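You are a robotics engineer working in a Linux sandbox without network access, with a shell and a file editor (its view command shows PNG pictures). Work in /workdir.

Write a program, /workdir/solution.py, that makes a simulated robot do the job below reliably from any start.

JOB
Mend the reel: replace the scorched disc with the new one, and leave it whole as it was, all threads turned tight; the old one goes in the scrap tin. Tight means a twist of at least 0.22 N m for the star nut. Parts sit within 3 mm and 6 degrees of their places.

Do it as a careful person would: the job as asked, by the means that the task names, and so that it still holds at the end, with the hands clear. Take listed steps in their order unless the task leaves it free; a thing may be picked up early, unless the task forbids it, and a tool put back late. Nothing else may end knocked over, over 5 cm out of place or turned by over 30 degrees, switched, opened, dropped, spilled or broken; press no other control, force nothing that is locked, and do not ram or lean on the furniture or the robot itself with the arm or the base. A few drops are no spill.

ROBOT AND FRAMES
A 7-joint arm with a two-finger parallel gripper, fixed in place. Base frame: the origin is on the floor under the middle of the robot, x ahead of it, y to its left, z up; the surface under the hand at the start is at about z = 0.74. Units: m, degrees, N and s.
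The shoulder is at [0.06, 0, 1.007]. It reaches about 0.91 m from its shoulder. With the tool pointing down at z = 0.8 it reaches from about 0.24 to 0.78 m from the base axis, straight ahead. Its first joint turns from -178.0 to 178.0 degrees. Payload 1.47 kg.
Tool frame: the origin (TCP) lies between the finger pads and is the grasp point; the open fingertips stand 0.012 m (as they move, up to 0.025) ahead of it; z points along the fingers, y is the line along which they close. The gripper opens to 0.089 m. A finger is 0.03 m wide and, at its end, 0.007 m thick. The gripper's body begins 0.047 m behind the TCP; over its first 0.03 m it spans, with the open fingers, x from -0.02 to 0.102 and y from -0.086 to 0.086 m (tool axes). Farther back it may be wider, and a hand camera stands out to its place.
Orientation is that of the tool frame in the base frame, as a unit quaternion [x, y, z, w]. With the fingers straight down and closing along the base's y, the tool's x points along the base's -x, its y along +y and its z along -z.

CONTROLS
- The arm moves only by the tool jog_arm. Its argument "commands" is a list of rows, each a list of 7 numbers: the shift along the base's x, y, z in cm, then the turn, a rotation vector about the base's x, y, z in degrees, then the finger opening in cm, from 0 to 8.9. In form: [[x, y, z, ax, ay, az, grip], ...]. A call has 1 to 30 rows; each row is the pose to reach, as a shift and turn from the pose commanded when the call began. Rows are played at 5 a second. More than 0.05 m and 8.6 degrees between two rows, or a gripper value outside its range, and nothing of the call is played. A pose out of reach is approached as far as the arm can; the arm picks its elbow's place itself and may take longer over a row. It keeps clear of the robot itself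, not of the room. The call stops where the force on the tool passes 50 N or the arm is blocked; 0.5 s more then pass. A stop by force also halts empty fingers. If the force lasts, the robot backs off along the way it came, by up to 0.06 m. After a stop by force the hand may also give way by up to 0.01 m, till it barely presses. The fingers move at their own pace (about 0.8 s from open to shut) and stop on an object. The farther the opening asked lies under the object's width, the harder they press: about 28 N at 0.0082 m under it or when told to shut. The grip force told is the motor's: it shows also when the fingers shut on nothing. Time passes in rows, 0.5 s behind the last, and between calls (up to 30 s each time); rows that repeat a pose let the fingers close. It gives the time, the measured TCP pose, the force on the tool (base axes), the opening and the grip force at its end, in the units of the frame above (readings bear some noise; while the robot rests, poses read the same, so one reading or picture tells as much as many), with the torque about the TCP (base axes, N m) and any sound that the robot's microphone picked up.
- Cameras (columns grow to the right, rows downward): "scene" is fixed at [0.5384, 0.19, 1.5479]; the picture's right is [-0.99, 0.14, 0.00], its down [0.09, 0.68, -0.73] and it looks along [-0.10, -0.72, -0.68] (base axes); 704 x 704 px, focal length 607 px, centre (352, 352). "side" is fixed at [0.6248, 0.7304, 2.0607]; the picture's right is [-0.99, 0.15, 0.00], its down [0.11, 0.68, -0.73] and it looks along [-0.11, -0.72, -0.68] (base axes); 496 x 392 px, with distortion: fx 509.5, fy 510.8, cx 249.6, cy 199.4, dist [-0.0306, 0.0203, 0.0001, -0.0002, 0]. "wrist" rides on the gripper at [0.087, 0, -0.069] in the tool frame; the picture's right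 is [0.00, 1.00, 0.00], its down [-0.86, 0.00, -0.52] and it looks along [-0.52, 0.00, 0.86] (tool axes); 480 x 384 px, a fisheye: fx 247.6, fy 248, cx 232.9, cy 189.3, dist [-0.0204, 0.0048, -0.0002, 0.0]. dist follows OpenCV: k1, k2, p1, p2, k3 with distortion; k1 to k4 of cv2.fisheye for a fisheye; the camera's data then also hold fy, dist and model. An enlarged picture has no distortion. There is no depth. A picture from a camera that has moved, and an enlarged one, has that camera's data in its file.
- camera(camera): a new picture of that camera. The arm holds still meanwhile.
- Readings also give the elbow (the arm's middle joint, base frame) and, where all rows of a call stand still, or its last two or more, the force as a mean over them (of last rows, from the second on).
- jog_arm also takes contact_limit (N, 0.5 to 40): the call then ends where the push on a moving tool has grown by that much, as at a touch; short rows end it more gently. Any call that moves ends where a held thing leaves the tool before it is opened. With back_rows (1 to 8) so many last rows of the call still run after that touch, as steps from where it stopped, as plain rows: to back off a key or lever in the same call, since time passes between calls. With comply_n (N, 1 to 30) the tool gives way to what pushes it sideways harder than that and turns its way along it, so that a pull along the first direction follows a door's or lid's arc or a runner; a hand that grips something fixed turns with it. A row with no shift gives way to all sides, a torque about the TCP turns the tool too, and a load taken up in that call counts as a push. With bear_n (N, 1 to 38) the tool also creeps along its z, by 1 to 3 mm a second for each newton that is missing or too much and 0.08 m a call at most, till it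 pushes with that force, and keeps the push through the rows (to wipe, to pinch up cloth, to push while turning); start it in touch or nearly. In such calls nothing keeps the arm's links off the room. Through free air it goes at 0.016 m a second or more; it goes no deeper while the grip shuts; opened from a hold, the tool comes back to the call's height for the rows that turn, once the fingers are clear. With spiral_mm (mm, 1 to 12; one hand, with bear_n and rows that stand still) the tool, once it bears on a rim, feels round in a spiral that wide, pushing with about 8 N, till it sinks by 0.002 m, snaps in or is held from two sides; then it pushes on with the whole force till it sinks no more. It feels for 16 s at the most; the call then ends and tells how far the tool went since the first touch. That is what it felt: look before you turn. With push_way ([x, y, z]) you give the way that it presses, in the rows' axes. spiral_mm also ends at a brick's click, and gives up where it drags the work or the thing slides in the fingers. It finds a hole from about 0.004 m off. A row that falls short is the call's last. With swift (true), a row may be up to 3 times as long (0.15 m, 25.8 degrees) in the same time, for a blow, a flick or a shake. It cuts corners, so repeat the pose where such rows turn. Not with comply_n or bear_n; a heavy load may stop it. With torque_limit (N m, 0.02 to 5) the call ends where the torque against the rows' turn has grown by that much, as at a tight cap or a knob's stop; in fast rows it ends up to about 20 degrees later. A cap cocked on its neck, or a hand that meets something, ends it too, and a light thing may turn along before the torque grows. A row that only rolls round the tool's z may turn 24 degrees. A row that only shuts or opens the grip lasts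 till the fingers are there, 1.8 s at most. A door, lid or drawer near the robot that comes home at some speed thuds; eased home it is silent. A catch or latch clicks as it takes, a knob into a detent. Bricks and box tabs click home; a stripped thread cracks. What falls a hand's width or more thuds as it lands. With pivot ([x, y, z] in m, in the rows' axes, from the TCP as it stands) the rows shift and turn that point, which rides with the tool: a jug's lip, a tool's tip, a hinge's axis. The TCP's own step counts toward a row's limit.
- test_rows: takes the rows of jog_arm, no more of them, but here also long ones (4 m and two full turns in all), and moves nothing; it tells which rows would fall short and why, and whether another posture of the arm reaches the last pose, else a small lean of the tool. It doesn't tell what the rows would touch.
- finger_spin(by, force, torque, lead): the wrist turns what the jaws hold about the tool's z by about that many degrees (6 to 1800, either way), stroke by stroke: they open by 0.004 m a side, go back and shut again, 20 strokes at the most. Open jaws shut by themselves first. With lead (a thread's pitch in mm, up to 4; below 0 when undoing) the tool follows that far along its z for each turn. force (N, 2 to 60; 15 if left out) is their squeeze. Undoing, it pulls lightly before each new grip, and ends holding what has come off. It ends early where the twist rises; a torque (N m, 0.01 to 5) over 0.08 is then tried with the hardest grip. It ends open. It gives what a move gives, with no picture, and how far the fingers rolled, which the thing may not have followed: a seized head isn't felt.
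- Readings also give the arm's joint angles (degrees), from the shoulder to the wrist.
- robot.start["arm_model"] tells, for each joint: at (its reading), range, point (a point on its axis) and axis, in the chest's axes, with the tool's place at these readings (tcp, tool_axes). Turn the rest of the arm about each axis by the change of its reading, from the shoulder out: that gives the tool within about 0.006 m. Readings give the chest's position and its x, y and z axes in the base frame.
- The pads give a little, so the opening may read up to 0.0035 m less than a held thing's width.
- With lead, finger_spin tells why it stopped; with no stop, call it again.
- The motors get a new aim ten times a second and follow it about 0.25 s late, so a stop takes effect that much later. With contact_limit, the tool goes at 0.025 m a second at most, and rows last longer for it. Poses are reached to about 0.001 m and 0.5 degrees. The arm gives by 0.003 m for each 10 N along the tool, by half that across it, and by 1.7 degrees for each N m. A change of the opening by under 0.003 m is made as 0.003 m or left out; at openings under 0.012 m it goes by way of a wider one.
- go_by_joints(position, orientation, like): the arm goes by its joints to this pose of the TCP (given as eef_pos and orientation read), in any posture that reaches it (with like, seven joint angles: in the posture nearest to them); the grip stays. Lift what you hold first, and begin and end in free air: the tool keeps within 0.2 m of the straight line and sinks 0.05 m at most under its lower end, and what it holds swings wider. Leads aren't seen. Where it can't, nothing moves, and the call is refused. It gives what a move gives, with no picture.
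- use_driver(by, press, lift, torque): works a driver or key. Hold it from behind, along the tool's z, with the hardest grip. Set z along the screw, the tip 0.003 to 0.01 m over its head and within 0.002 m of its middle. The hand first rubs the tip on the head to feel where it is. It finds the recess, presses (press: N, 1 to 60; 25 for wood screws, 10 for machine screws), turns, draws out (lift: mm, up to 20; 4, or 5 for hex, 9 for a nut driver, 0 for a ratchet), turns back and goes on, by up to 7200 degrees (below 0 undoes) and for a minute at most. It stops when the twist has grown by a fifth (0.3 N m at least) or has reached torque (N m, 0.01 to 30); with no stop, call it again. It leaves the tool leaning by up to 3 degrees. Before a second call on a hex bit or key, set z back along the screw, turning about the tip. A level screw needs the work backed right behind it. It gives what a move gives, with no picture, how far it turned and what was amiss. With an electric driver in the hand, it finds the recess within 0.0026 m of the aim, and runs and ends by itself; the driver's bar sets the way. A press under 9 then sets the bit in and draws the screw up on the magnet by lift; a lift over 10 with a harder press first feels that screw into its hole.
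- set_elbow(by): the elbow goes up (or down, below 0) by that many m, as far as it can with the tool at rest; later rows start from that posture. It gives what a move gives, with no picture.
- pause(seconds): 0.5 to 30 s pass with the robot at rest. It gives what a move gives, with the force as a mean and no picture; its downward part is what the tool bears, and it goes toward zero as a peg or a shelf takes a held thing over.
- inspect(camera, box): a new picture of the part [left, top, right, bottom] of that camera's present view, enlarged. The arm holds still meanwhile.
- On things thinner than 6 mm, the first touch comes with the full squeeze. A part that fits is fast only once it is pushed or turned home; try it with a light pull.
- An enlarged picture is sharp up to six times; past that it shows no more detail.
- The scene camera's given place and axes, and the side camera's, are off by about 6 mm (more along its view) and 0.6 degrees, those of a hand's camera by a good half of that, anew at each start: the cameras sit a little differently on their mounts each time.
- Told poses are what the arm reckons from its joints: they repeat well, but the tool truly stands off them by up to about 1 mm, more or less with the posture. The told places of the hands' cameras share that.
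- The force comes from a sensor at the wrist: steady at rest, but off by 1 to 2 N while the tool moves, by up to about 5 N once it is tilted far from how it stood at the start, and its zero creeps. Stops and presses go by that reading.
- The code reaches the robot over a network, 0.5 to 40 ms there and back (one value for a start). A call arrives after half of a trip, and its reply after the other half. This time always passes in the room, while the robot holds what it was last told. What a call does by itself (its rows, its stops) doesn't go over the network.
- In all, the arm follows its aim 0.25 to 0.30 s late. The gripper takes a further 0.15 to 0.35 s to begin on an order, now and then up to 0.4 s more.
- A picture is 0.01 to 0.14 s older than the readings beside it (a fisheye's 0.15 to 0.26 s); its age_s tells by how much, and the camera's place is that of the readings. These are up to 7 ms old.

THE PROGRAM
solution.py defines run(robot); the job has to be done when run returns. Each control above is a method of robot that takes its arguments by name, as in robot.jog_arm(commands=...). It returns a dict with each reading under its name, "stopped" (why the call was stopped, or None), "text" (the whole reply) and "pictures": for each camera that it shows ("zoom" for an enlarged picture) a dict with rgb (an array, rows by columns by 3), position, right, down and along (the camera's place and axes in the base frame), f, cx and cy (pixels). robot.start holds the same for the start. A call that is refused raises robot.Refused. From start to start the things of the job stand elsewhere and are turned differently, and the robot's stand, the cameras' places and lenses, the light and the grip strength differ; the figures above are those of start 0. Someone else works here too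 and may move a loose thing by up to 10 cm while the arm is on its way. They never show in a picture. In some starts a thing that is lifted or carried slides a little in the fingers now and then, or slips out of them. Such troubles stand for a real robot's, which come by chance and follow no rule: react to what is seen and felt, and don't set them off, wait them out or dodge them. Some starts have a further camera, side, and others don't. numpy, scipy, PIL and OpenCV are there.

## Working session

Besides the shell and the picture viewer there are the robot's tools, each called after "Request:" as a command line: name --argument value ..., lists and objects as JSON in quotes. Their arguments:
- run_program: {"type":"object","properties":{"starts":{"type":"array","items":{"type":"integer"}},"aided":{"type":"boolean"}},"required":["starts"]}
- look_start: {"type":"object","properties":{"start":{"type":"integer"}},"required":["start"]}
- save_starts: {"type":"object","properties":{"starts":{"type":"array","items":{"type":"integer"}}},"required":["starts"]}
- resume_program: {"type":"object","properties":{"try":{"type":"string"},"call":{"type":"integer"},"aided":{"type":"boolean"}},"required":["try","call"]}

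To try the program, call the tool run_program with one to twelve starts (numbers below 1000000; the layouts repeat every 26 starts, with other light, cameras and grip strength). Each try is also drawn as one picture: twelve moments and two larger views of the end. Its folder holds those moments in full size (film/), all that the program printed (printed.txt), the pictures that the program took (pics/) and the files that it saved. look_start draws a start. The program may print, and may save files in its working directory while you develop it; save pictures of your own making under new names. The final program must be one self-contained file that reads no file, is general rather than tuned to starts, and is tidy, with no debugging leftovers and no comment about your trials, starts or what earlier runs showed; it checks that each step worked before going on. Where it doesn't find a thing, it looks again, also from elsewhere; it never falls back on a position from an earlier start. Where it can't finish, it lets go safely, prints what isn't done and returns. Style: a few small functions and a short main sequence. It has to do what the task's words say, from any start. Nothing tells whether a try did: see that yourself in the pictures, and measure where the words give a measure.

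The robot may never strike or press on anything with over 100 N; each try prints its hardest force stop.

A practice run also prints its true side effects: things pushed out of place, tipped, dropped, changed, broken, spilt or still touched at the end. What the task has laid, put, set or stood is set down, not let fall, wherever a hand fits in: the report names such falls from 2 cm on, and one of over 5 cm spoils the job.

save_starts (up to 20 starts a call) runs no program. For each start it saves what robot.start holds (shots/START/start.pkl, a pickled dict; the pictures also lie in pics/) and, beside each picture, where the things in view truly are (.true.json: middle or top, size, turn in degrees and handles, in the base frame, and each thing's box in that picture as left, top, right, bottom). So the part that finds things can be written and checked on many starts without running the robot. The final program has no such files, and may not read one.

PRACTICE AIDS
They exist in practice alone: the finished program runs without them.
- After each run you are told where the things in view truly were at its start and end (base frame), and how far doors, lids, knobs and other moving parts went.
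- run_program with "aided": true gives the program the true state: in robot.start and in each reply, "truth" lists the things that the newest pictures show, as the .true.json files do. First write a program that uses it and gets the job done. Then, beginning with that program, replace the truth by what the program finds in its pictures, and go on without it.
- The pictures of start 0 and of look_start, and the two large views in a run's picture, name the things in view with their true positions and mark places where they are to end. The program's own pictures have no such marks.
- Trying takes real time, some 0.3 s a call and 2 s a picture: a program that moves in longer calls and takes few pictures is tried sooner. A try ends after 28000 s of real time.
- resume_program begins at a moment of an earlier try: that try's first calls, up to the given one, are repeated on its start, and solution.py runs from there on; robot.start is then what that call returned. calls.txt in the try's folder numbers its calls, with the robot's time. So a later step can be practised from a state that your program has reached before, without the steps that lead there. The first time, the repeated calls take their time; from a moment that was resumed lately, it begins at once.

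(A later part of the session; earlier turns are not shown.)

Request:
run_program --starts '[0,1]' --aided true

```text
start 0: the program ran to its end; ended at 534 s after 369 calls; force stops 0; side effects: none; picture: runs/013_start0/film.png
truly, at the start (base frame, m): new disc middle [0.414, -0.455, 0.745], turned 172.0 degrees; reel spool middle [0.538, -0.396, 0.802], turned -135.0 degrees; thrust collar middle [0.538, -0.396, 0.823], turned -135.0 degrees; spring pack middle [0.538, -0.396, 0.834], turned -135.0 degrees; star nut middle [0.538, -0.396, 0.849], turned -135.0 degrees; scrap top [0.457, -0.653, 0.744], turned -98.0 degrees
truly, at the end (base frame, m): brass ratchet middle [0.538, -0.396, 0.776], turned -135.0 degrees; new disc middle [0.414, -0.455, 0.745], turned 172.0 degrees; reel spool middle [0.318, -0.364, 0.768], turned -135.0 degrees; thrust collar middle [0.585, -0.233, 0.745], turned -134.0 degrees; spring pack middle [0.642, -0.287, 0.747], turned -135.0 degrees; star nut middle [0.43, -0.291, 0.748], turned 46.0 degrees; scorched disc middle [0.493, -0.212, 0.745], turned -139.0 degrees; scrap top [0.457, -0.653, 0.744], turned -98.0 degrees; leaflet middle [0.798, -0.544, 0.873], turned -133.0 degrees; scrap tin middle [0.457, -0.653, 0.751], turned -98.0 degrees
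5.7 F [-0.8, -0.8, 0.1] Tz 0.03 o 0.0436  
361 t523 jog_arm {'rows': 16, 'last': [2.07, 20.34, -0.01, -3.63, 2.83, 120.32, 3.4]} p [ 473.4 -403.6  920.3] yaw -66.5 j7 24.0 F [-0.6, -0.3, 0.6] Tz 0.0 o 0.0436  
362 t527 jog_arm {'rows': 15, 'last': [1.94, 19.07, -0.01, -0.82, -4.13, 112.81, 3.4]} p [ 493.  -212.4  920. ] yaw 46.3 j7 -69.6 F [-0.5, -0.4, 0.1] Tz 0.0 o 0.0436  
363 t528 jog_arm {'rows': 4, 'last': [0.0, 0.01, -12.21, -0.0, 0.0, -0.0, 3.4]} p [ 493.2 -212.4  798.3] yaw 46.2 j7 -62.1 F [-1.0, -0.2, 0.3] Tz 0.01 o 0.0436  
364 t529 pause {'seconds': 0.5} p [ 493.2 -211.9  798.6] yaw 46.2 j7 -62.0 F [-0.4, -0.48, 0.37] Tz 0.01 o 0.0436  
365 inspect {'camera': 'wrist', 'box': [157, 181, 309, 296]}
      T scorched disc [0.492, -0.212, 0.776] yaw -139.0 tilt 0 [0.771, 0.781]
   > match (scorched disc,[ 0.4932 -0.2124  0.7804],0.0150) -> Pose([ 493.2 -211.3  780.4] ypr=[0. 0. 0.] s=0.76)
   > refine (scorched disc,Pose([ 493.2 -211.3  780.4] ypr=[0. 0. 0.] s=0.76),0.0005,0.1000) -> Pose([ 492.7 -212.6  780.3] ypr=[ 0.  -0.4 -0.1] s=0.86)
   > in_hand (scorched disc) -> Pose([-0.9  0.2 18.3] ypr=[ 46.2   0.3 179.7] s=0.86)
366 t530 jog_arm {'rows': 1, 'last': [0.05, 0.09, 0.02, -0.0, -0.0, -0.0, 3.4]} p [ 494.3 -211.2  798.6] yaw 46.2 j7 -61.8 F [-0.5, -0.1, 0.4] Tz 0.01 o 0.0436  
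367 t532 jog_arm {'contact_limit': 3, 'rows': 7, 'last': [0.0, 0.0, -3.31, 0.0, 0.0, 0.0, 3.4]} p [ 493.4 -211.2  767.1] yaw 46.2 j7 -59.6 F [-0.5, -0.3, 1.1] Tz 0.01 o 0.0436 stopped in row 7: the force on the tool changed by as much as was asked; the commanded pose now lies on the row's line, as far along as the tool got 
   > lower (Pose([-0.9  0.2 18.3] ypr=[ 46.2   0.3 179.7] s=0.86),0.7500) -> -0.0012
368 t533 jog_arm {'rows': 1, 'last': [0.0, 0.0, 0.0, 0.0, 0.0, 0.0, 6.0]} p [ 493.4 -211.2  767.1] yaw 46.2 j7 -59.6 F [-0.44, -0.35, 0.74] Tz 0.01 o 0.0597  
369 t534 jog_arm {'rows': 2, 'last': [0.0, 0.0, 5.0, 0.0, 0.0, 0.0, 6.0]} p [ 493.6 -210.9  817.3] yaw 46.2 j7 -63.5 F [-0.5, 0.0, 0.3] Tz 0.01 o 0.0597  
Traceback (most recent call last):
  File "solution.py", line 766, in run
    _run(_Proxy(robot))
    ~~~~^^^^^^^^^^^^^^^
  File "solution.py", line 714, in run
    shift_part(arm, bench, OLD_DISC, scrap)
    ~~~~~~~~~~^^^^^^^^^^^^^^^^^^^^^^^^^^^^^
  File "solution.py", line 737, in g
    r = f(*a, **k)
  File "solution.py", line 704, in shift_part
    raise Trouble(f"the {part.name} could not be moved")
<run_path>.Trouble: the scorched disc could not be moved

start 1: the program ran to its end; ended at 604 s after 425 calls; force stops 0; side effects: none; picture: runs/013_start1/film.png
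truly, at the start (base frame, m): new disc middle [0.613, -0.003, 0.745], turned 113.0 degrees; reel spool middle [0.66, 0.2, 0.802], turned -90.0 degrees; thrust collar middle [0.66, 0.2, 0.823], turned -90.0 degrees; spring pack middle [0.66, 0.2, 0.834], turned -90.0 degrees; star nut middle [0.66, 0.2, 0.849], turned -90.0 degrees; scrap top [0.717, -0.026, 0.744], turned -96.0 degrees
truly, at the end (base frame, m): new disc middle [0.659, 0.2, 0.786], turned 113.0 degrees; reel spool middle [0.661, 0.2, 0.802], turned -89.0 degrees; thrust collar middle [0.66, 0.201, 0.823], turned -89.0 degrees; spring pack middle [0.66, 0.2, 0.834], turned -89.0 degrees; star nut middle [0.66, 0.2, 0.849], turned 33.0 degrees; scorched disc middle [0.719, -0.02, 0.749], turned -90.0 degrees; scrap top [0.717, -0.026, 0.744], turned -96.0 degrees; scrap tin middle [0.717, -0.026, 0.751], turned -96.0 degrees; leaflet middle [0.98, 0.098, 0.873], turned -90.0 degrees
5} p [660.6 197.6 866.5] yaw 101.9 j7 -78.1 F [-3.24, -3.94, -0.25] Tz 0.21 o 0.0391  
408 t586 pause {'seconds': 0.5} p [660.6 197.6 866.5] yaw 101.9 j7 -78.1 F [-3.27, -3.91, -0.24] Tz 0.2 o 0.0391  
   > twist () -> 0.2125
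409 t587 jog_arm {'rows': 1, 'last': [-0.0, 0.0, -0.0, 0.0, -0.0, -4.0, 2.9]} p [660.6 197.5 866.6] yaw 98.7 j7 -75.0 F [-3.8, -4.7, -0.4] Tz 0.51 o 0.0391  
410 t588 pause {'seconds': 0.5} p [660.6 197.5 866.6] yaw 98.4 j7 -74.7 F [-3.67, -4.35, -0.15] Tz 0.36 o 0.0391  
411 t589 pause {'seconds': 0.5} p [660.6 197.5 866.6] yaw 98.3 j7 -74.6 F [-3.7, -4.11, -0.21] Tz 0.23 o 0.0391  
412 t590 pause {'seconds': 0.5} p [660.5 197.5 866.7] yaw 98.2 j7 -74.5 F [-4.54, -3.86, -0.15] Tz 0.26 o 0.0391  
413 t591 pause {'seconds': 0.5} p [660.5 197.5 866.7] yaw 98.2 j7 -74.5 F [-4.66, -3.85, -0.19] Tz 0.27 o 0.0391  
   > twist () -> 0.2800
414 t592 jog_arm {'rows': 1, 'last': [-0.0, 0.0, -0.0, 0.0, 0.0, -4.0, 2.9]} p [660.4 197.4 866.6] yaw 94.8 j7 -71.4 F [-4.9, -3.6, -0.3] Tz 0.66 o 0.0391  
415 t593 pause {'seconds': 0.5} p [660.4 197.4 866.6] yaw 94.3 j7 -71.0 F [-4.75, -3.59, -0.39] Tz 0.34 o 0.0391  
416 t594 pause {'seconds': 0.5} p [660.4 197.3 866.6] yaw 94.1 j7 -70.9 F [-4.75, -3.44, -0.37] Tz 0.24 o 0.0391  
417 t595 pause {'seconds': 0.5} p [660.4 197.4 866.6] yaw 94.1 j7 -70.8 F [-4.84, -3.36, -0.37] Tz 0.24 o 0.0391  
418 t596 pause {'seconds': 0.5} p [660.4 197.4 866.5] yaw 94.0 j7 -70.8 F [-4.84, -3.35, -0.37] Tz 0.22 o 0.0391  
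   > twist () -> 0.2600
419 t597 jog_arm {'rows': 1, 'last': [-0.0, 0.0, -0.0, 0.0, 0.0, -4.0, 2.9]} p [660.2 197.7 866.5] yaw 90.5 j7 -67.4 F [-4.7, -3.9, -0.5] Tz 0.52 o 0.0395  
420 t598 pause {'seconds': 0.5} p [660.2 197.8 866.6] yaw 90.2 j7 -67.1 F [-4.73, -3.84, -0.36] Tz 0.44 o 0.0395  
421 t599 pause {'seconds': 0.5} p [660.2 197.8 866.6] yaw 90.2 j7 -67.0 F [-4.8, -3.71, -0.38] Tz 0.39 o 0.0395  
422 t600 pause {'seconds': 0.5} p [660.2 197.8 866.7] yaw 90.0 j7 -67.0 F [-4.86, -3.67, -0.35] Tz 0.33 o 0.0395  
423 t601 pause {'seconds': 0.5} p [660.2 197.9 866.7] yaw 90.0 j7 -67.0 F [-4.84, -3.64, -0.36] Tz 0.23 o 0.0395  
   > twist () -> 0.3475
424 t603 jog_arm {'rows': 1, 'last': [0.0, 0.0, 0.0, 0.0, 0.0, 0.0, 5.5]} p [660.3 198.  866.8] yaw 90.2 j7 -67.2 F [-0.77, -1.2, -0.93] Tz 0.0 o 0.0551  
   > shift_part (star nut,screw_on) -> None
425 t604 jog_arm {'rows': 3, 'last': [0.0, 0.0, 10.0, 0.0, 0.0, 0.0, 8.9]} p [661.4 197.9 967.1] yaw 89.7 j7 -67.5 F [0.0, -0.5, -1.0] Tz 0.0 o 0.0889
```

```bash
cd /workdir; cat > show.sh <<'E'
#!/bin/bash
# show.sh run : compact log
sed -e "s/stopped in row \([0-9]*\): the force on the tool changed.*/CONTACT row \1/; s/stopped in row \([0-9]*\): the torque grew.*/TORQUE row \1/; s/jog_arm //; s/'//g; s/ypr=//g; s/-0\.0,/0,/g; s/ 0\.0,/ 0,/g; s/\[0\.0,/[0,/g; s/{seconds: 0.5} //" $1/printed.txt | cut -c1-${2:-230}
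E
./show.sh runs/013_start0 | head -75; ./show.sh runs/013_start0 | grep -n -A45 "===== shift_part (.,.,scorched"
```

```text
===== survey (.)
1 t1 pause p [  39.2 -503.1 1103.7] yaw 180.0 j7 87.6 F [0, 0, 0.0] Tz 0.0 o 0.0888  
2 camera {camera: scene}
      T new disc [0.414, -0.455, 0.745] yaw 172.0 tilt 0 [0.74, 0.75]
      T reel spool [0.538, -0.396, 0.802] yaw -135.0 tilt 0 [0.774, 0.83]
      T thrust collar [0.538, -0.396, 0.823] yaw -135.0 tilt 0 [0.818, 0.828]
      T spring pack [0.538, -0.396, 0.834] yaw -135.0 tilt 0 [0.828, 0.841]
      T star nut [0.538, -0.396, 0.849] yaw -135.0 tilt 0 [0.841, 0.857]
      T scrap [0.457, -0.653, 0.744] yaw -98.0 tilt None None
   > match (spool,[0.46  0.    0.806],0.6500) -> Pose([ 528.8 -371.2  806. ] [0. 0. 0.] s=0.63)
3 t5 go_by_joints {} p [ 436.1 -297.2 1049.4] yaw 51.8 j7 -90.0 F [0.1, 0.1, 0.0] Tz 0.01 o 0.0888  
4 t7 {rows: 4, last: [9.25, -7.32, -8.3, 0, 0, 0, 8.9]} p [ 529.6 -371.   967.8] yaw 51.7 j7 -84.1 F [0.1, -0.3, 0.6] Tz 0.0 o 0.0888  
5 t8 pause p [ 529.2 -371.3  966.7] yaw 51.7 j7 -84.2 F [-0.1, -0.04, 0.14] Tz 0.0 o 0.0888  
6 inspect {camera: wrist, box: [106, 27, 358, 261]}
      T leaflet [0.798, -0.544, 0.873] yaw -133.0 tilt 0 [0.74, 1.005]
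      T scrap tin [0.457, -0.653, 0.751] yaw -98.0 tilt 0 [0.74, 0.762]
   > match (star nut,[ 0.5288 -0.3713  0.857 ],0.0800) -> Pose([ 538.8 -395.9  857. ] [45.  0.  0.] s=0.83)
   > knob_line ([ 0.5388 -0.3959  0.818 ]) -> 43.5446
7 t13 {rows: 24, last: [0.97, -2.48, -5.04, 0, 0, 171.92, 8.9]} p [ 538.6 -396.4  917.2] yaw -136.5 j7 93.6 F [0, -0.3, 0.2] Tz 0.01 o 0.0888  
8 t14 pause p [ 538.5 -396.2  917.2] yaw -136.2 j7 93.5 F [0.02, -0.23, 0.28] Tz 0.02 o 0.0888  
9 inspect {camera: wrist, box: [146, 115, 318, 264]}
10 t15 {rows: 2, last: [0.01, 0.03, -4.81, 0, 0, 0, 8.9]} p [ 537.9 -395.2  868.5] yaw -136.2 j7 93.0 F [0.2, -0.1, 0.2] Tz 0.01 o 0.0888  
11 t16 pause p [ 538.2 -395.4  868.7] yaw -136.2 j7 93.0 F [0.06, -0.19, 0.24] Tz 0.01 o 0.0888  
12 inspect {camera: wrist, box: [119, 151, 342, 319]}
13 t19 {rows: 10, last: [0.05, -0.03, 0.02, 0, 0, -180.0, 8.9]} p [ 539.4 -396.5  868.5] yaw 44.0 j7 -74.2 F [-1.0, -0.1, 0.1] Tz 0.01 o 0.0888  
14 t20 pause p [ 539.  -395.8  868.6] yaw 43.5 j7 -73.9 F [-0.3, -0.08, 0.01] Tz 0.01 o 0.0888  
15 inspect {camera: wrist, box: [120, 152, 343, 319]}
16 t21 {rows: 2, last: [-0.03, 0.03, 4.83, 0, 0, 0, 8.9]} p [ 538.7 -395.8  917.4] yaw 43.5 j7 -75.0 F [0.1, -0.2, 0.1] Tz -0.01 o 0.0888  
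17 t22 pause p [ 538.7 -395.7  916.8] yaw 43.6 j7 -75.0 F [0.05, -0.18, -0.03] Tz 0.01 o 0.0888  
18 inspect {camera: wrist, box: [146, 114, 319, 264]}
   > refine (star nut,Pose([ 538.8 -395.9  857. ] [45.  0.  0.] s=0.83)) -> Pose([ 538.8 -396.   856.9] [45.5 -0.   0. ] s=0.29)
   > match (star nut,[ 0.5388 -0.396   0.8569],0.0250) -> Pose([ 537.6 -394.9  856.9] [45.  0.  0.] s=0.82)
   > refine (star nut,Pose([ 537.6 -394.9  856.9] [45.5 -0.   0. ] s=0.82),0.0040,0.0100) -> Pose([ 540.9 -391.2  849.9] [44.9  0.1  0. ] s=0.74)
   > match (star nut,[ 0.5388 -0.396   0.8569],0.0250) -> Pose([ 536.5 -396.   856.9] [45.  0.  0.] s=0.69)
   > refine (star nut,Pose([ 536.5 -396.   856.9] [45.5 -0.   0. ] s=0.69),0.0040,0.0100) -> Pose([ 541.3 -391.1  850.3] [45.3 -0.1  0.1] s=0.97)
   > match (star nut,[ 0.5388 -0.396   0.8569],0.0250) -> Pose([ 541.  -394.9  856.9] [45.  0.  0.] s=0.70)
   > refine (star nut,Pose([ 541.  -394.9  856.9] [45.5 -0.   0. ] s=0.70),0.0040,0.0100) -> Pose([ 535.9 -399.6  850. ] [45.2 -0.   0.1] s=0.89)
   > match (star nut,[ 0.5388 -0.396   0.8569],0.0250) -> Pose([ 539.9 -396.   856.9] [45.  0.  0.] s=0.80)
   > refine (star nut,Pose([ 539.9 -396.   856.9] [45.5 -0.   0. ] s=0.80),0.0040,0.0100) -> Pose([ 536.2 -399.4  849.8] [45.1 -0.1  0.1] s=0.83)
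   > fit_mount ((.,.,.,.),Pose([ 538.8 -396.   856.9] [45.5 -0.   0. ] s=0.29)) -> ([ 0.0052 -0.0009 -0.0059  0.0031 -0.0072  0.0003],Pose([ 538.7 -395.2  856.9] [45.2 -0.   0. ] s=0.76))
   > knob_line ([ 0.5387 -0.3952  0.818 ]) -> 45.9908
   > survey () -> .
19 t24 pause p [ 538.7 -395.8  916.9] yaw 43.6 j7 -75.0 F [0.07, -0.17, -0.03] Tz 0.0 o 0.0888  
20 camera {camera: scene}
   > match (scrap tin,[ 0.5387 -0.3952  0.762 ],0.5000) -> Pose([ 429.9 -644.9  762. ] [95.  0.  0.] s=0.46)
   > match (new disc,[ 0.5387 -0.3952  0.75  ],0.5000) -> Pose([ 416.4 -457.3  750. ] [0. 0. 0.] s=0.85)
===== unscrew (.,.)
21 t29 {rows: 23, last: [-0.01, 0.06, -2.03, 0, 0, -178.3, 5.5]} p [ 538.6 -394.7  896.4] yaw -134.6 j7 92.4 F [-0.1, -0.2, 0.3] Tz 0.0 o 0.0548  
22 t31 {contact_limit: 4, rows: 6, last: [0, -0.03, -2.92, 0, 0, 0, 5.5]} p [ 538.7 -395.1  867.6] yaw -134.6 j7 92.1 F [0.1, -0.1, 0.0] Tz 0.01 o 0.0548  
23 t32 {rows: 2, last: [0, 0, 0, 0, 0, 0, 2.9]} p [ 538.6 -394.9  867.6] yaw -134.6 j7 92.1 F [-0.36, 0.22, 0.18] Tz 0.0 o 0.0393  
24 t35 {rows: 11, last: [0, 0, 0.07, 0, 0, -144.78, 2.9]} p [ 538.1 -395.9  868.3] yaw 80.8 j7 -107.7 F [-2.3, -0.5, 0.2] Tz -0.02 o 0.0393  
25 t36 pause p [ 538.1 -395.9  868.3] yaw 80.6 j7 -107.6 F [-2.76, -0.57, 0.07] Tz 0.01 o 0.0393  
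26 t38 {rows: 5, last: [0, 0, 0.2, 0, 0, 0, 2.9]} p [ 538.1 -395.9  868.3] yaw 80.5 j7 -107.6 F [-2.1, -1.99, -2.94] Tz 0.03 o 0.0393  
27 t39 {rows: 1, last: [0, 0, -0.2, 0, 0, 0, 2.9]} p [ 538.1 -395.9  868.3] yaw 80.5 j7 -107.6 F [-3.7, -1.0, 0.0] Tz 0.03 o 0.0393  
   > nut_is_caught () -> True
28 t40 {rows: 1, last: [0, 0, 0, 0, 0, 0, 5.5]} p [ 538.6 -395.6  868.1] yaw 80.5 j7 -107.5 F [-1.09, -0.34, -0.21] Tz 0.0 o 0.0551  
29 t43 {rows: 13, last: [0.01, 0.01, 0, 0, 0, 120.0, 5.5]} p [ 538.3 -395.8  868. ] yaw -159.7 j7 115.6 F [0, -0.1, 0.2] Tz 0.01 o 0.0548  
30 t45 {rows: 2, last: [0, 0, 0, 0, 0, 0, 2.9]} p [ 538.4 -395.4  868.4] yaw -159.6 j7 115.5 F [-0.67, 0.75, 0.48] Tz -0.01 o 0.0393  
31 t48 {rows: 12, last: [0, 0, 0.08, 0, 0, -120.04, 2.9]} p [ 538.1 -395.6  869.1] yaw 80.6 j7 -107.7 F [-3.5, 1.9, 0.1] Tz -0.02 o 0.0393  
32 t49 pause p [ 538.1 -395.6  869.1] yaw 80.6 j7 -107.7 F [-3.52, 1.81, 0.0] Tz -0.03 o 0.0393  
33 t50 {rows: 5, last: [0, 0, 0.2, 0, 0, 0, 2.9]} p [ 538.1 -395.6  869.1] yaw 80.6 j7 -107.7 F [-2.43, 0.93, -3.01] Tz 0.03 o 0.0389  
34 t51 {rows: 1, last: [0, 0, -0.2, 0, 0, 0, 2.9]} p [ 538.1 -395.6  869.1] yaw 80.5 j7 -107.6 F [-4.0, 1.8, -0.1] Tz 0.02 o 0.0389  
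   > nut_is_caught () -> True
35 t53 {rows: 1, last: [0, 0, 0, 0, 0, 0, 5.5]} p [ 538.2 -395.7  869.2] yaw 80.3 j7 -107.6 F [-0.31, -0.17, -0.44] Tz 0.0 o 0.0548  
36 t56 {rows: 12, last: [0.04, 0.04, 0, 0, 0, 120.0, 5.5]} p [ 539.4 -395.2  868.4] yaw -159.4 j7 114.6 F [-0.2, -0.2, -0.3] Tz 0.02 o 0.0548  
37 t58 {rows: 2, last: [0, 0, 0, 0, 0, 0, 2.9]} p [ 539.4 -395.   869.2] yaw -159.4 j7 114.6 F [-0.4, 0.11, 0.31] Tz 0.02 o 0.0393  
38 t61 {rows: 13, last: [0, 0, 0.08, 0, 0, -119.93, 2.9]} p [ 538.2 -396.6  870.1] yaw 80.3 j7 -107.6 F [-2.1, -2.0, -0.3] Tz -0.02 o 0.0393  
39 t62 pause p [ 538.2 -396.6  870.1] yaw 80.3 j7 -107.6 F [-2.0, -1.97, -0.39] Tz -0.01 o 0.0393  
40 t64 {rows: 5, last: [0, 0, 0.2, 0, 0, 0, 2.9]} p [ 538.2 -396.6  870.1] yaw 80.5 j7 -107.7 F [-0.91, -3.17, -2.68] Tz 0.02 o 0.0393  
   > nut_is_caught () -> False
41 t65 {contact_limit: 5, rows: 6, last: [0, 0, 1.5, 0, 0, 0, 2.9]} p [ 538.2 -396.6  870.1] yaw 80.5 j7 -107.8 F [0.4, -2.9, -0.5] Tz 0.03 o 0.0393 CONTACT row 3
42 t66 {rows: 1, last: [0, 0, 0, 0, 0, 0, 5.5]} p [ 539.3 -394.5  870.2] yaw 80.5 j7 -107.6 F [-0.46, -0.57, -0.3] Tz 0.01 o 0.0548  
43 t69 {rows: 13, last: [-0.01, 0.03, 0, 0.09, 0.3, 120.0, 5.5]} p [ 539.5 -394.9  870.8] yaw -159.5 j7 114.8 F [-0.1, -0.3, -0.1] Tz -0.01 o 0.0548  
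44 t71 {rows: 2, last: [0, 0, 0, 0, 0, 0, 2.9]} p [ 539.2 -394.9  870.4] yaw -159.6 j7 115.1 F [0.13, -0.71, 0.0] Tz 0.01 o 0.0393  
45 t74 {rows: 12, last: [0, 0, 0.08, 0, 0, -120.01, 2.9]} p [ 538.  -396.2  871. ] yaw 80.9 j7 -109.0 F [-2.9, -1.8, -0.1] Tz -0.02 o 0.0393  
242:===== shift_part (.,.,scorched disc,scrap)
243-154 t230 {rows: 2, last: [0, 0, 7.07, 0, 0, 0, 6.4]} p [ 318.6 -362.6  919.6] yaw 46.0 j7 -100.7 F [-0.1, 0, -0.1] Tz 0.0 o 0.0637  
244-155 t232 {rows: 6, last: [22.0, -3.24, 0.02, 0.09, -0.21, 0.09, 6.4]} p [ 538.9 -395.1  919.6] yaw 46.0 j7 -77.4 F [-0.4, -0.3, 0.2] Tz 0.02 o 0.0637  
245-156 t233 {rows: 2, last: [-0.01, -0.01, -6.88, 0, 0, 0, 6.4]} p [ 538.6 -395.2  851.3] yaw 46.0 j7 -76.4 F [0.2, -0.2, -0.1] Tz 0.01 o 0.0637  
246-157 t234 pause p [ 538.6 -395.3  851.2] yaw 45.9 j7 -76.4 F [-0.37, -0.01, -0.05] Tz 0.01 o 0.0637  
247-158 inspect {camera: wrist, box: [131, 96, 333, 272]}
248-      T brass ratchet [0.538, -0.396, 0.776] yaw -135.0 tilt 0 [0.772, 0.781]
249-      T reel spool [0.318, -0.364, 0.768] yaw -135.0 tilt 0 [0.74, 0.796]
250-      T scorched disc [0.538, -0.396, 0.786] yaw -135.0 tilt 0 [0.781, 0.791]
251-   > match (scorched disc,[ 0.5387 -0.3952  0.791 ],0.0500) -> Pose([ 538.7 -395.2  791. ] [0. 0. 0.] s=0.60)
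252-   > refine (scorched disc,Pose([ 538.7 -395.2  791. ] [0. 0. 0.] s=0.60)) -> Pose([ 538.7 -395.4  790.9] [-0. -0. -0.] s=0.56)
253-   > look (scorched disc,Pose([ 538.7 -395.2  791. ] [46.  0.  0.] s=1.00)) -> Pose([ 538.7 -395.4  790.9] [-0. -0. -0.] s=0.56)
254-   > find (scorched disc) -> Pose([ 538.7 -395.4  790.9] [-0. -0. -0.] s=0.56)
255-159 t235 {rows: 1, last: [0, 0, -1.23, 0, 0, 0, 6.0]} p [ 538.8 -395.7  838.8] yaw 45.9 j7 -76.5 F [-0.2, -0.2, -0.4] Tz 0.01 o 0.0597  
256-160 t237 {contact_limit: 4, rows: 6, last: [-0.01, 0.02, -3.0, 0, 0, 0, 6.0]} p [ 538.6 -395.4  808.8] yaw 46.1 j7 -76.0 F [-0.3, -0.3, 0.0] Tz 0.02 o 0.0597  
257-161 t239 {rows: 2, last: [0, 0, 0, 0, 0, 0, 3.4]} p [ 538.6 -395.4  808.8] yaw 46.1 j7 -75.6 F [-0.26, -0.21, 0.15] Tz 0.01 o 0.0439  
258-162 t240 {rows: 3, last: [0, 0, 2.0, 0, 0, 0, 3.4]} p [ 538.7 -395.4  828.7] yaw 46.1 j7 -76.1 F [-0.4, 0.2, -0.5] Tz 0.0 o 0.0439  
259-163 t241 {rows: 5, last: [0, 0.02, 17.12, 0, 0, 4.46, 3.4]} p [ 538.5 -395.1  998.7] yaw 50.7 j7 -83.7 F [-0.4, 0.1, -0.3] Tz 0.01 o 0.0439  
260-164 t242 pause p [ 538.4 -395.  1000.3] yaw 50.6 j7 -83.7 F [-0.31, -0.02, -0.17] Tz 0.01 o 0.0439  
261-165 camera {camera: scene}
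262-      T scorched disc [0.538, -0.395, 0.977] yaw -131.0 tilt 0 [0.972, 0.983]
263-   > match (scrap tin,[ 0.5387 -0.3952  0.762 ],0.4000) -> Pose([ 449.1 -644.9  762. ] [75.  0.  0.] s=0.66)
264-   > match (scrap tin,[ 0.5387 -0.3952  0.782 ],0.4000) -> Pose([ 449.1 -619.3  782. ] [75.  0.  0.] s=0.62)
265-   > match (scrap tin,[ 0.5387 -0.3952  0.802 ],0.4000) -> Pose([ 455.5 -606.5  802. ] [80.  0.  0.] s=0.61)
266-   > match (scrap tin,[ 0.5387 -0.3952  0.828 ],0.4000) -> Pose([ 461.9 -580.9  828. ] [70.  0.  0.] s=0.62)
267-166 t244 pause p [ 538.4 -395.  1000.2] yaw 50.6 j7 -83.7 F [-0.28, -0.02, -0.2] Tz 0.01 o 0.0439  
268-167 camera {camera: wrist}
269-   > match (scrap tin,[ 0.5387 -0.3952  0.762 ],0.4000) -> Pose([ 493.9 -657.7  762. ] [45.  0.  0.] s=0.09)
270-   > match (scrap tin,[ 0.5387 -0.3952  0.782 ],0.4000) -> Pose([ 474.7 -625.7  782. ] [95.  0.  0.] s=0.09)
271-   > match (scrap tin,[ 0.5387 -0.3952  0.802 ],0.4000) -> Pose([ 487.5 -606.5  802. ] [95.  0.  0.] s=0.09)
272-   > match (scrap tin,[ 0.5387 -0.3952  0.828 ],0.4000) -> Pose([ 506.7 -574.5  828. ] [85.  0.  0.] s=0.06)
273-168 t245 pause p [ 538.4 -395.  1000.2] yaw 50.6 j7 -83.7 F [-0.31, 0, -0.2] Tz 0.01 o 0.0439  
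274-169 camera {camera: side}
275-   > match (scrap tin,[ 0.5387 -0.3952  0.762 ],0.4000) -> Pose([ 461.9 -619.3  762. ] [10.  0.  0.] s=0.56)
276-   > match (scrap tin,[ 0.5387 -0.3952  0.782 ],0.4000) -> Pose([ 461.9 -593.7  782. ] [10.  0.  0.] s=0.54)
277-   > match (scrap tin,[ 0.5387 -0.3952  0.802 ],0.4000) -> Pose([ 461.9 -574.5  802. ] [20.  0.  0.] s=0.53)
278-   > match (scrap tin,[ 0.5387 -0.3952  0.828 ],0.4000) -> Pose([ 461.9 -548.9  828. ] [20.  0.  0.] s=0.53)
279-170 t250 {rows: 18, last: [-4.92, -12.32, -4.08, 1.98, 6.28, -135.9, 3.4]} p [ 488.9 -518.4  959.2] yaw -85.3 j7 34.2 F [-0.2, 0.1, 0.2] Tz 0.0 o 0.0439  
280-171 t251 {rows: 17, last: [-4.65, -11.63, -3.85, 3.04, -5.22, -128.36, 3.4]} p [ 484.5 -527.   954.5] yaw -96.5 j7 44.6 F [0, -0.2, -0.3] Tz 0.01 o 0.0439  out of reach, approached as far as the arm can: row 2 (row 2: the arm is s
281-the way was cut short (out of reach); trying again
282-172 t252 {rows: 1, last: [0, 0, -3.45, 0, 0, 0, 3.4]} p [ 484.  -526.7  921.8] yaw -96.5 j7 44.0 F [-0.1, -0.3, 0.0] Tz -0.01 o 0.0439  
283-173 t258 {rows: 19, last: [0.88, 31.47, -0.09, -3.44, -6.53, 142.34, 3.4]} p [ 492.5 -212.2  919.4] yaw 45.5 j7 -69.5 F [-0.4, 0, 0.0] Tz 0.01 o 0.0439  
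284-174 t259 {rows: 4, last: [0.03, 0, -12.18, 0, 0, 0, 3.4]} p [ 493.1 -212.3  798. ] yaw 45.5 j7 -61.7 F [-0.3, -0.1, -0.5] Tz 0.01 o 0.0439  
285-175 t260 pause p [ 492.7 -212.1  797.7] yaw 45.5 j7 -61.7 F [-0.37, -0.05, -0.15] Tz 0.01 o 0.0439  
286-176 inspect {camera: wrist, box: [156, 181, 310, 297]}
287-      T scorched disc [0.492, -0.212, 0.775] yaw -136.0 tilt 0 [0.77, 0.78]
```

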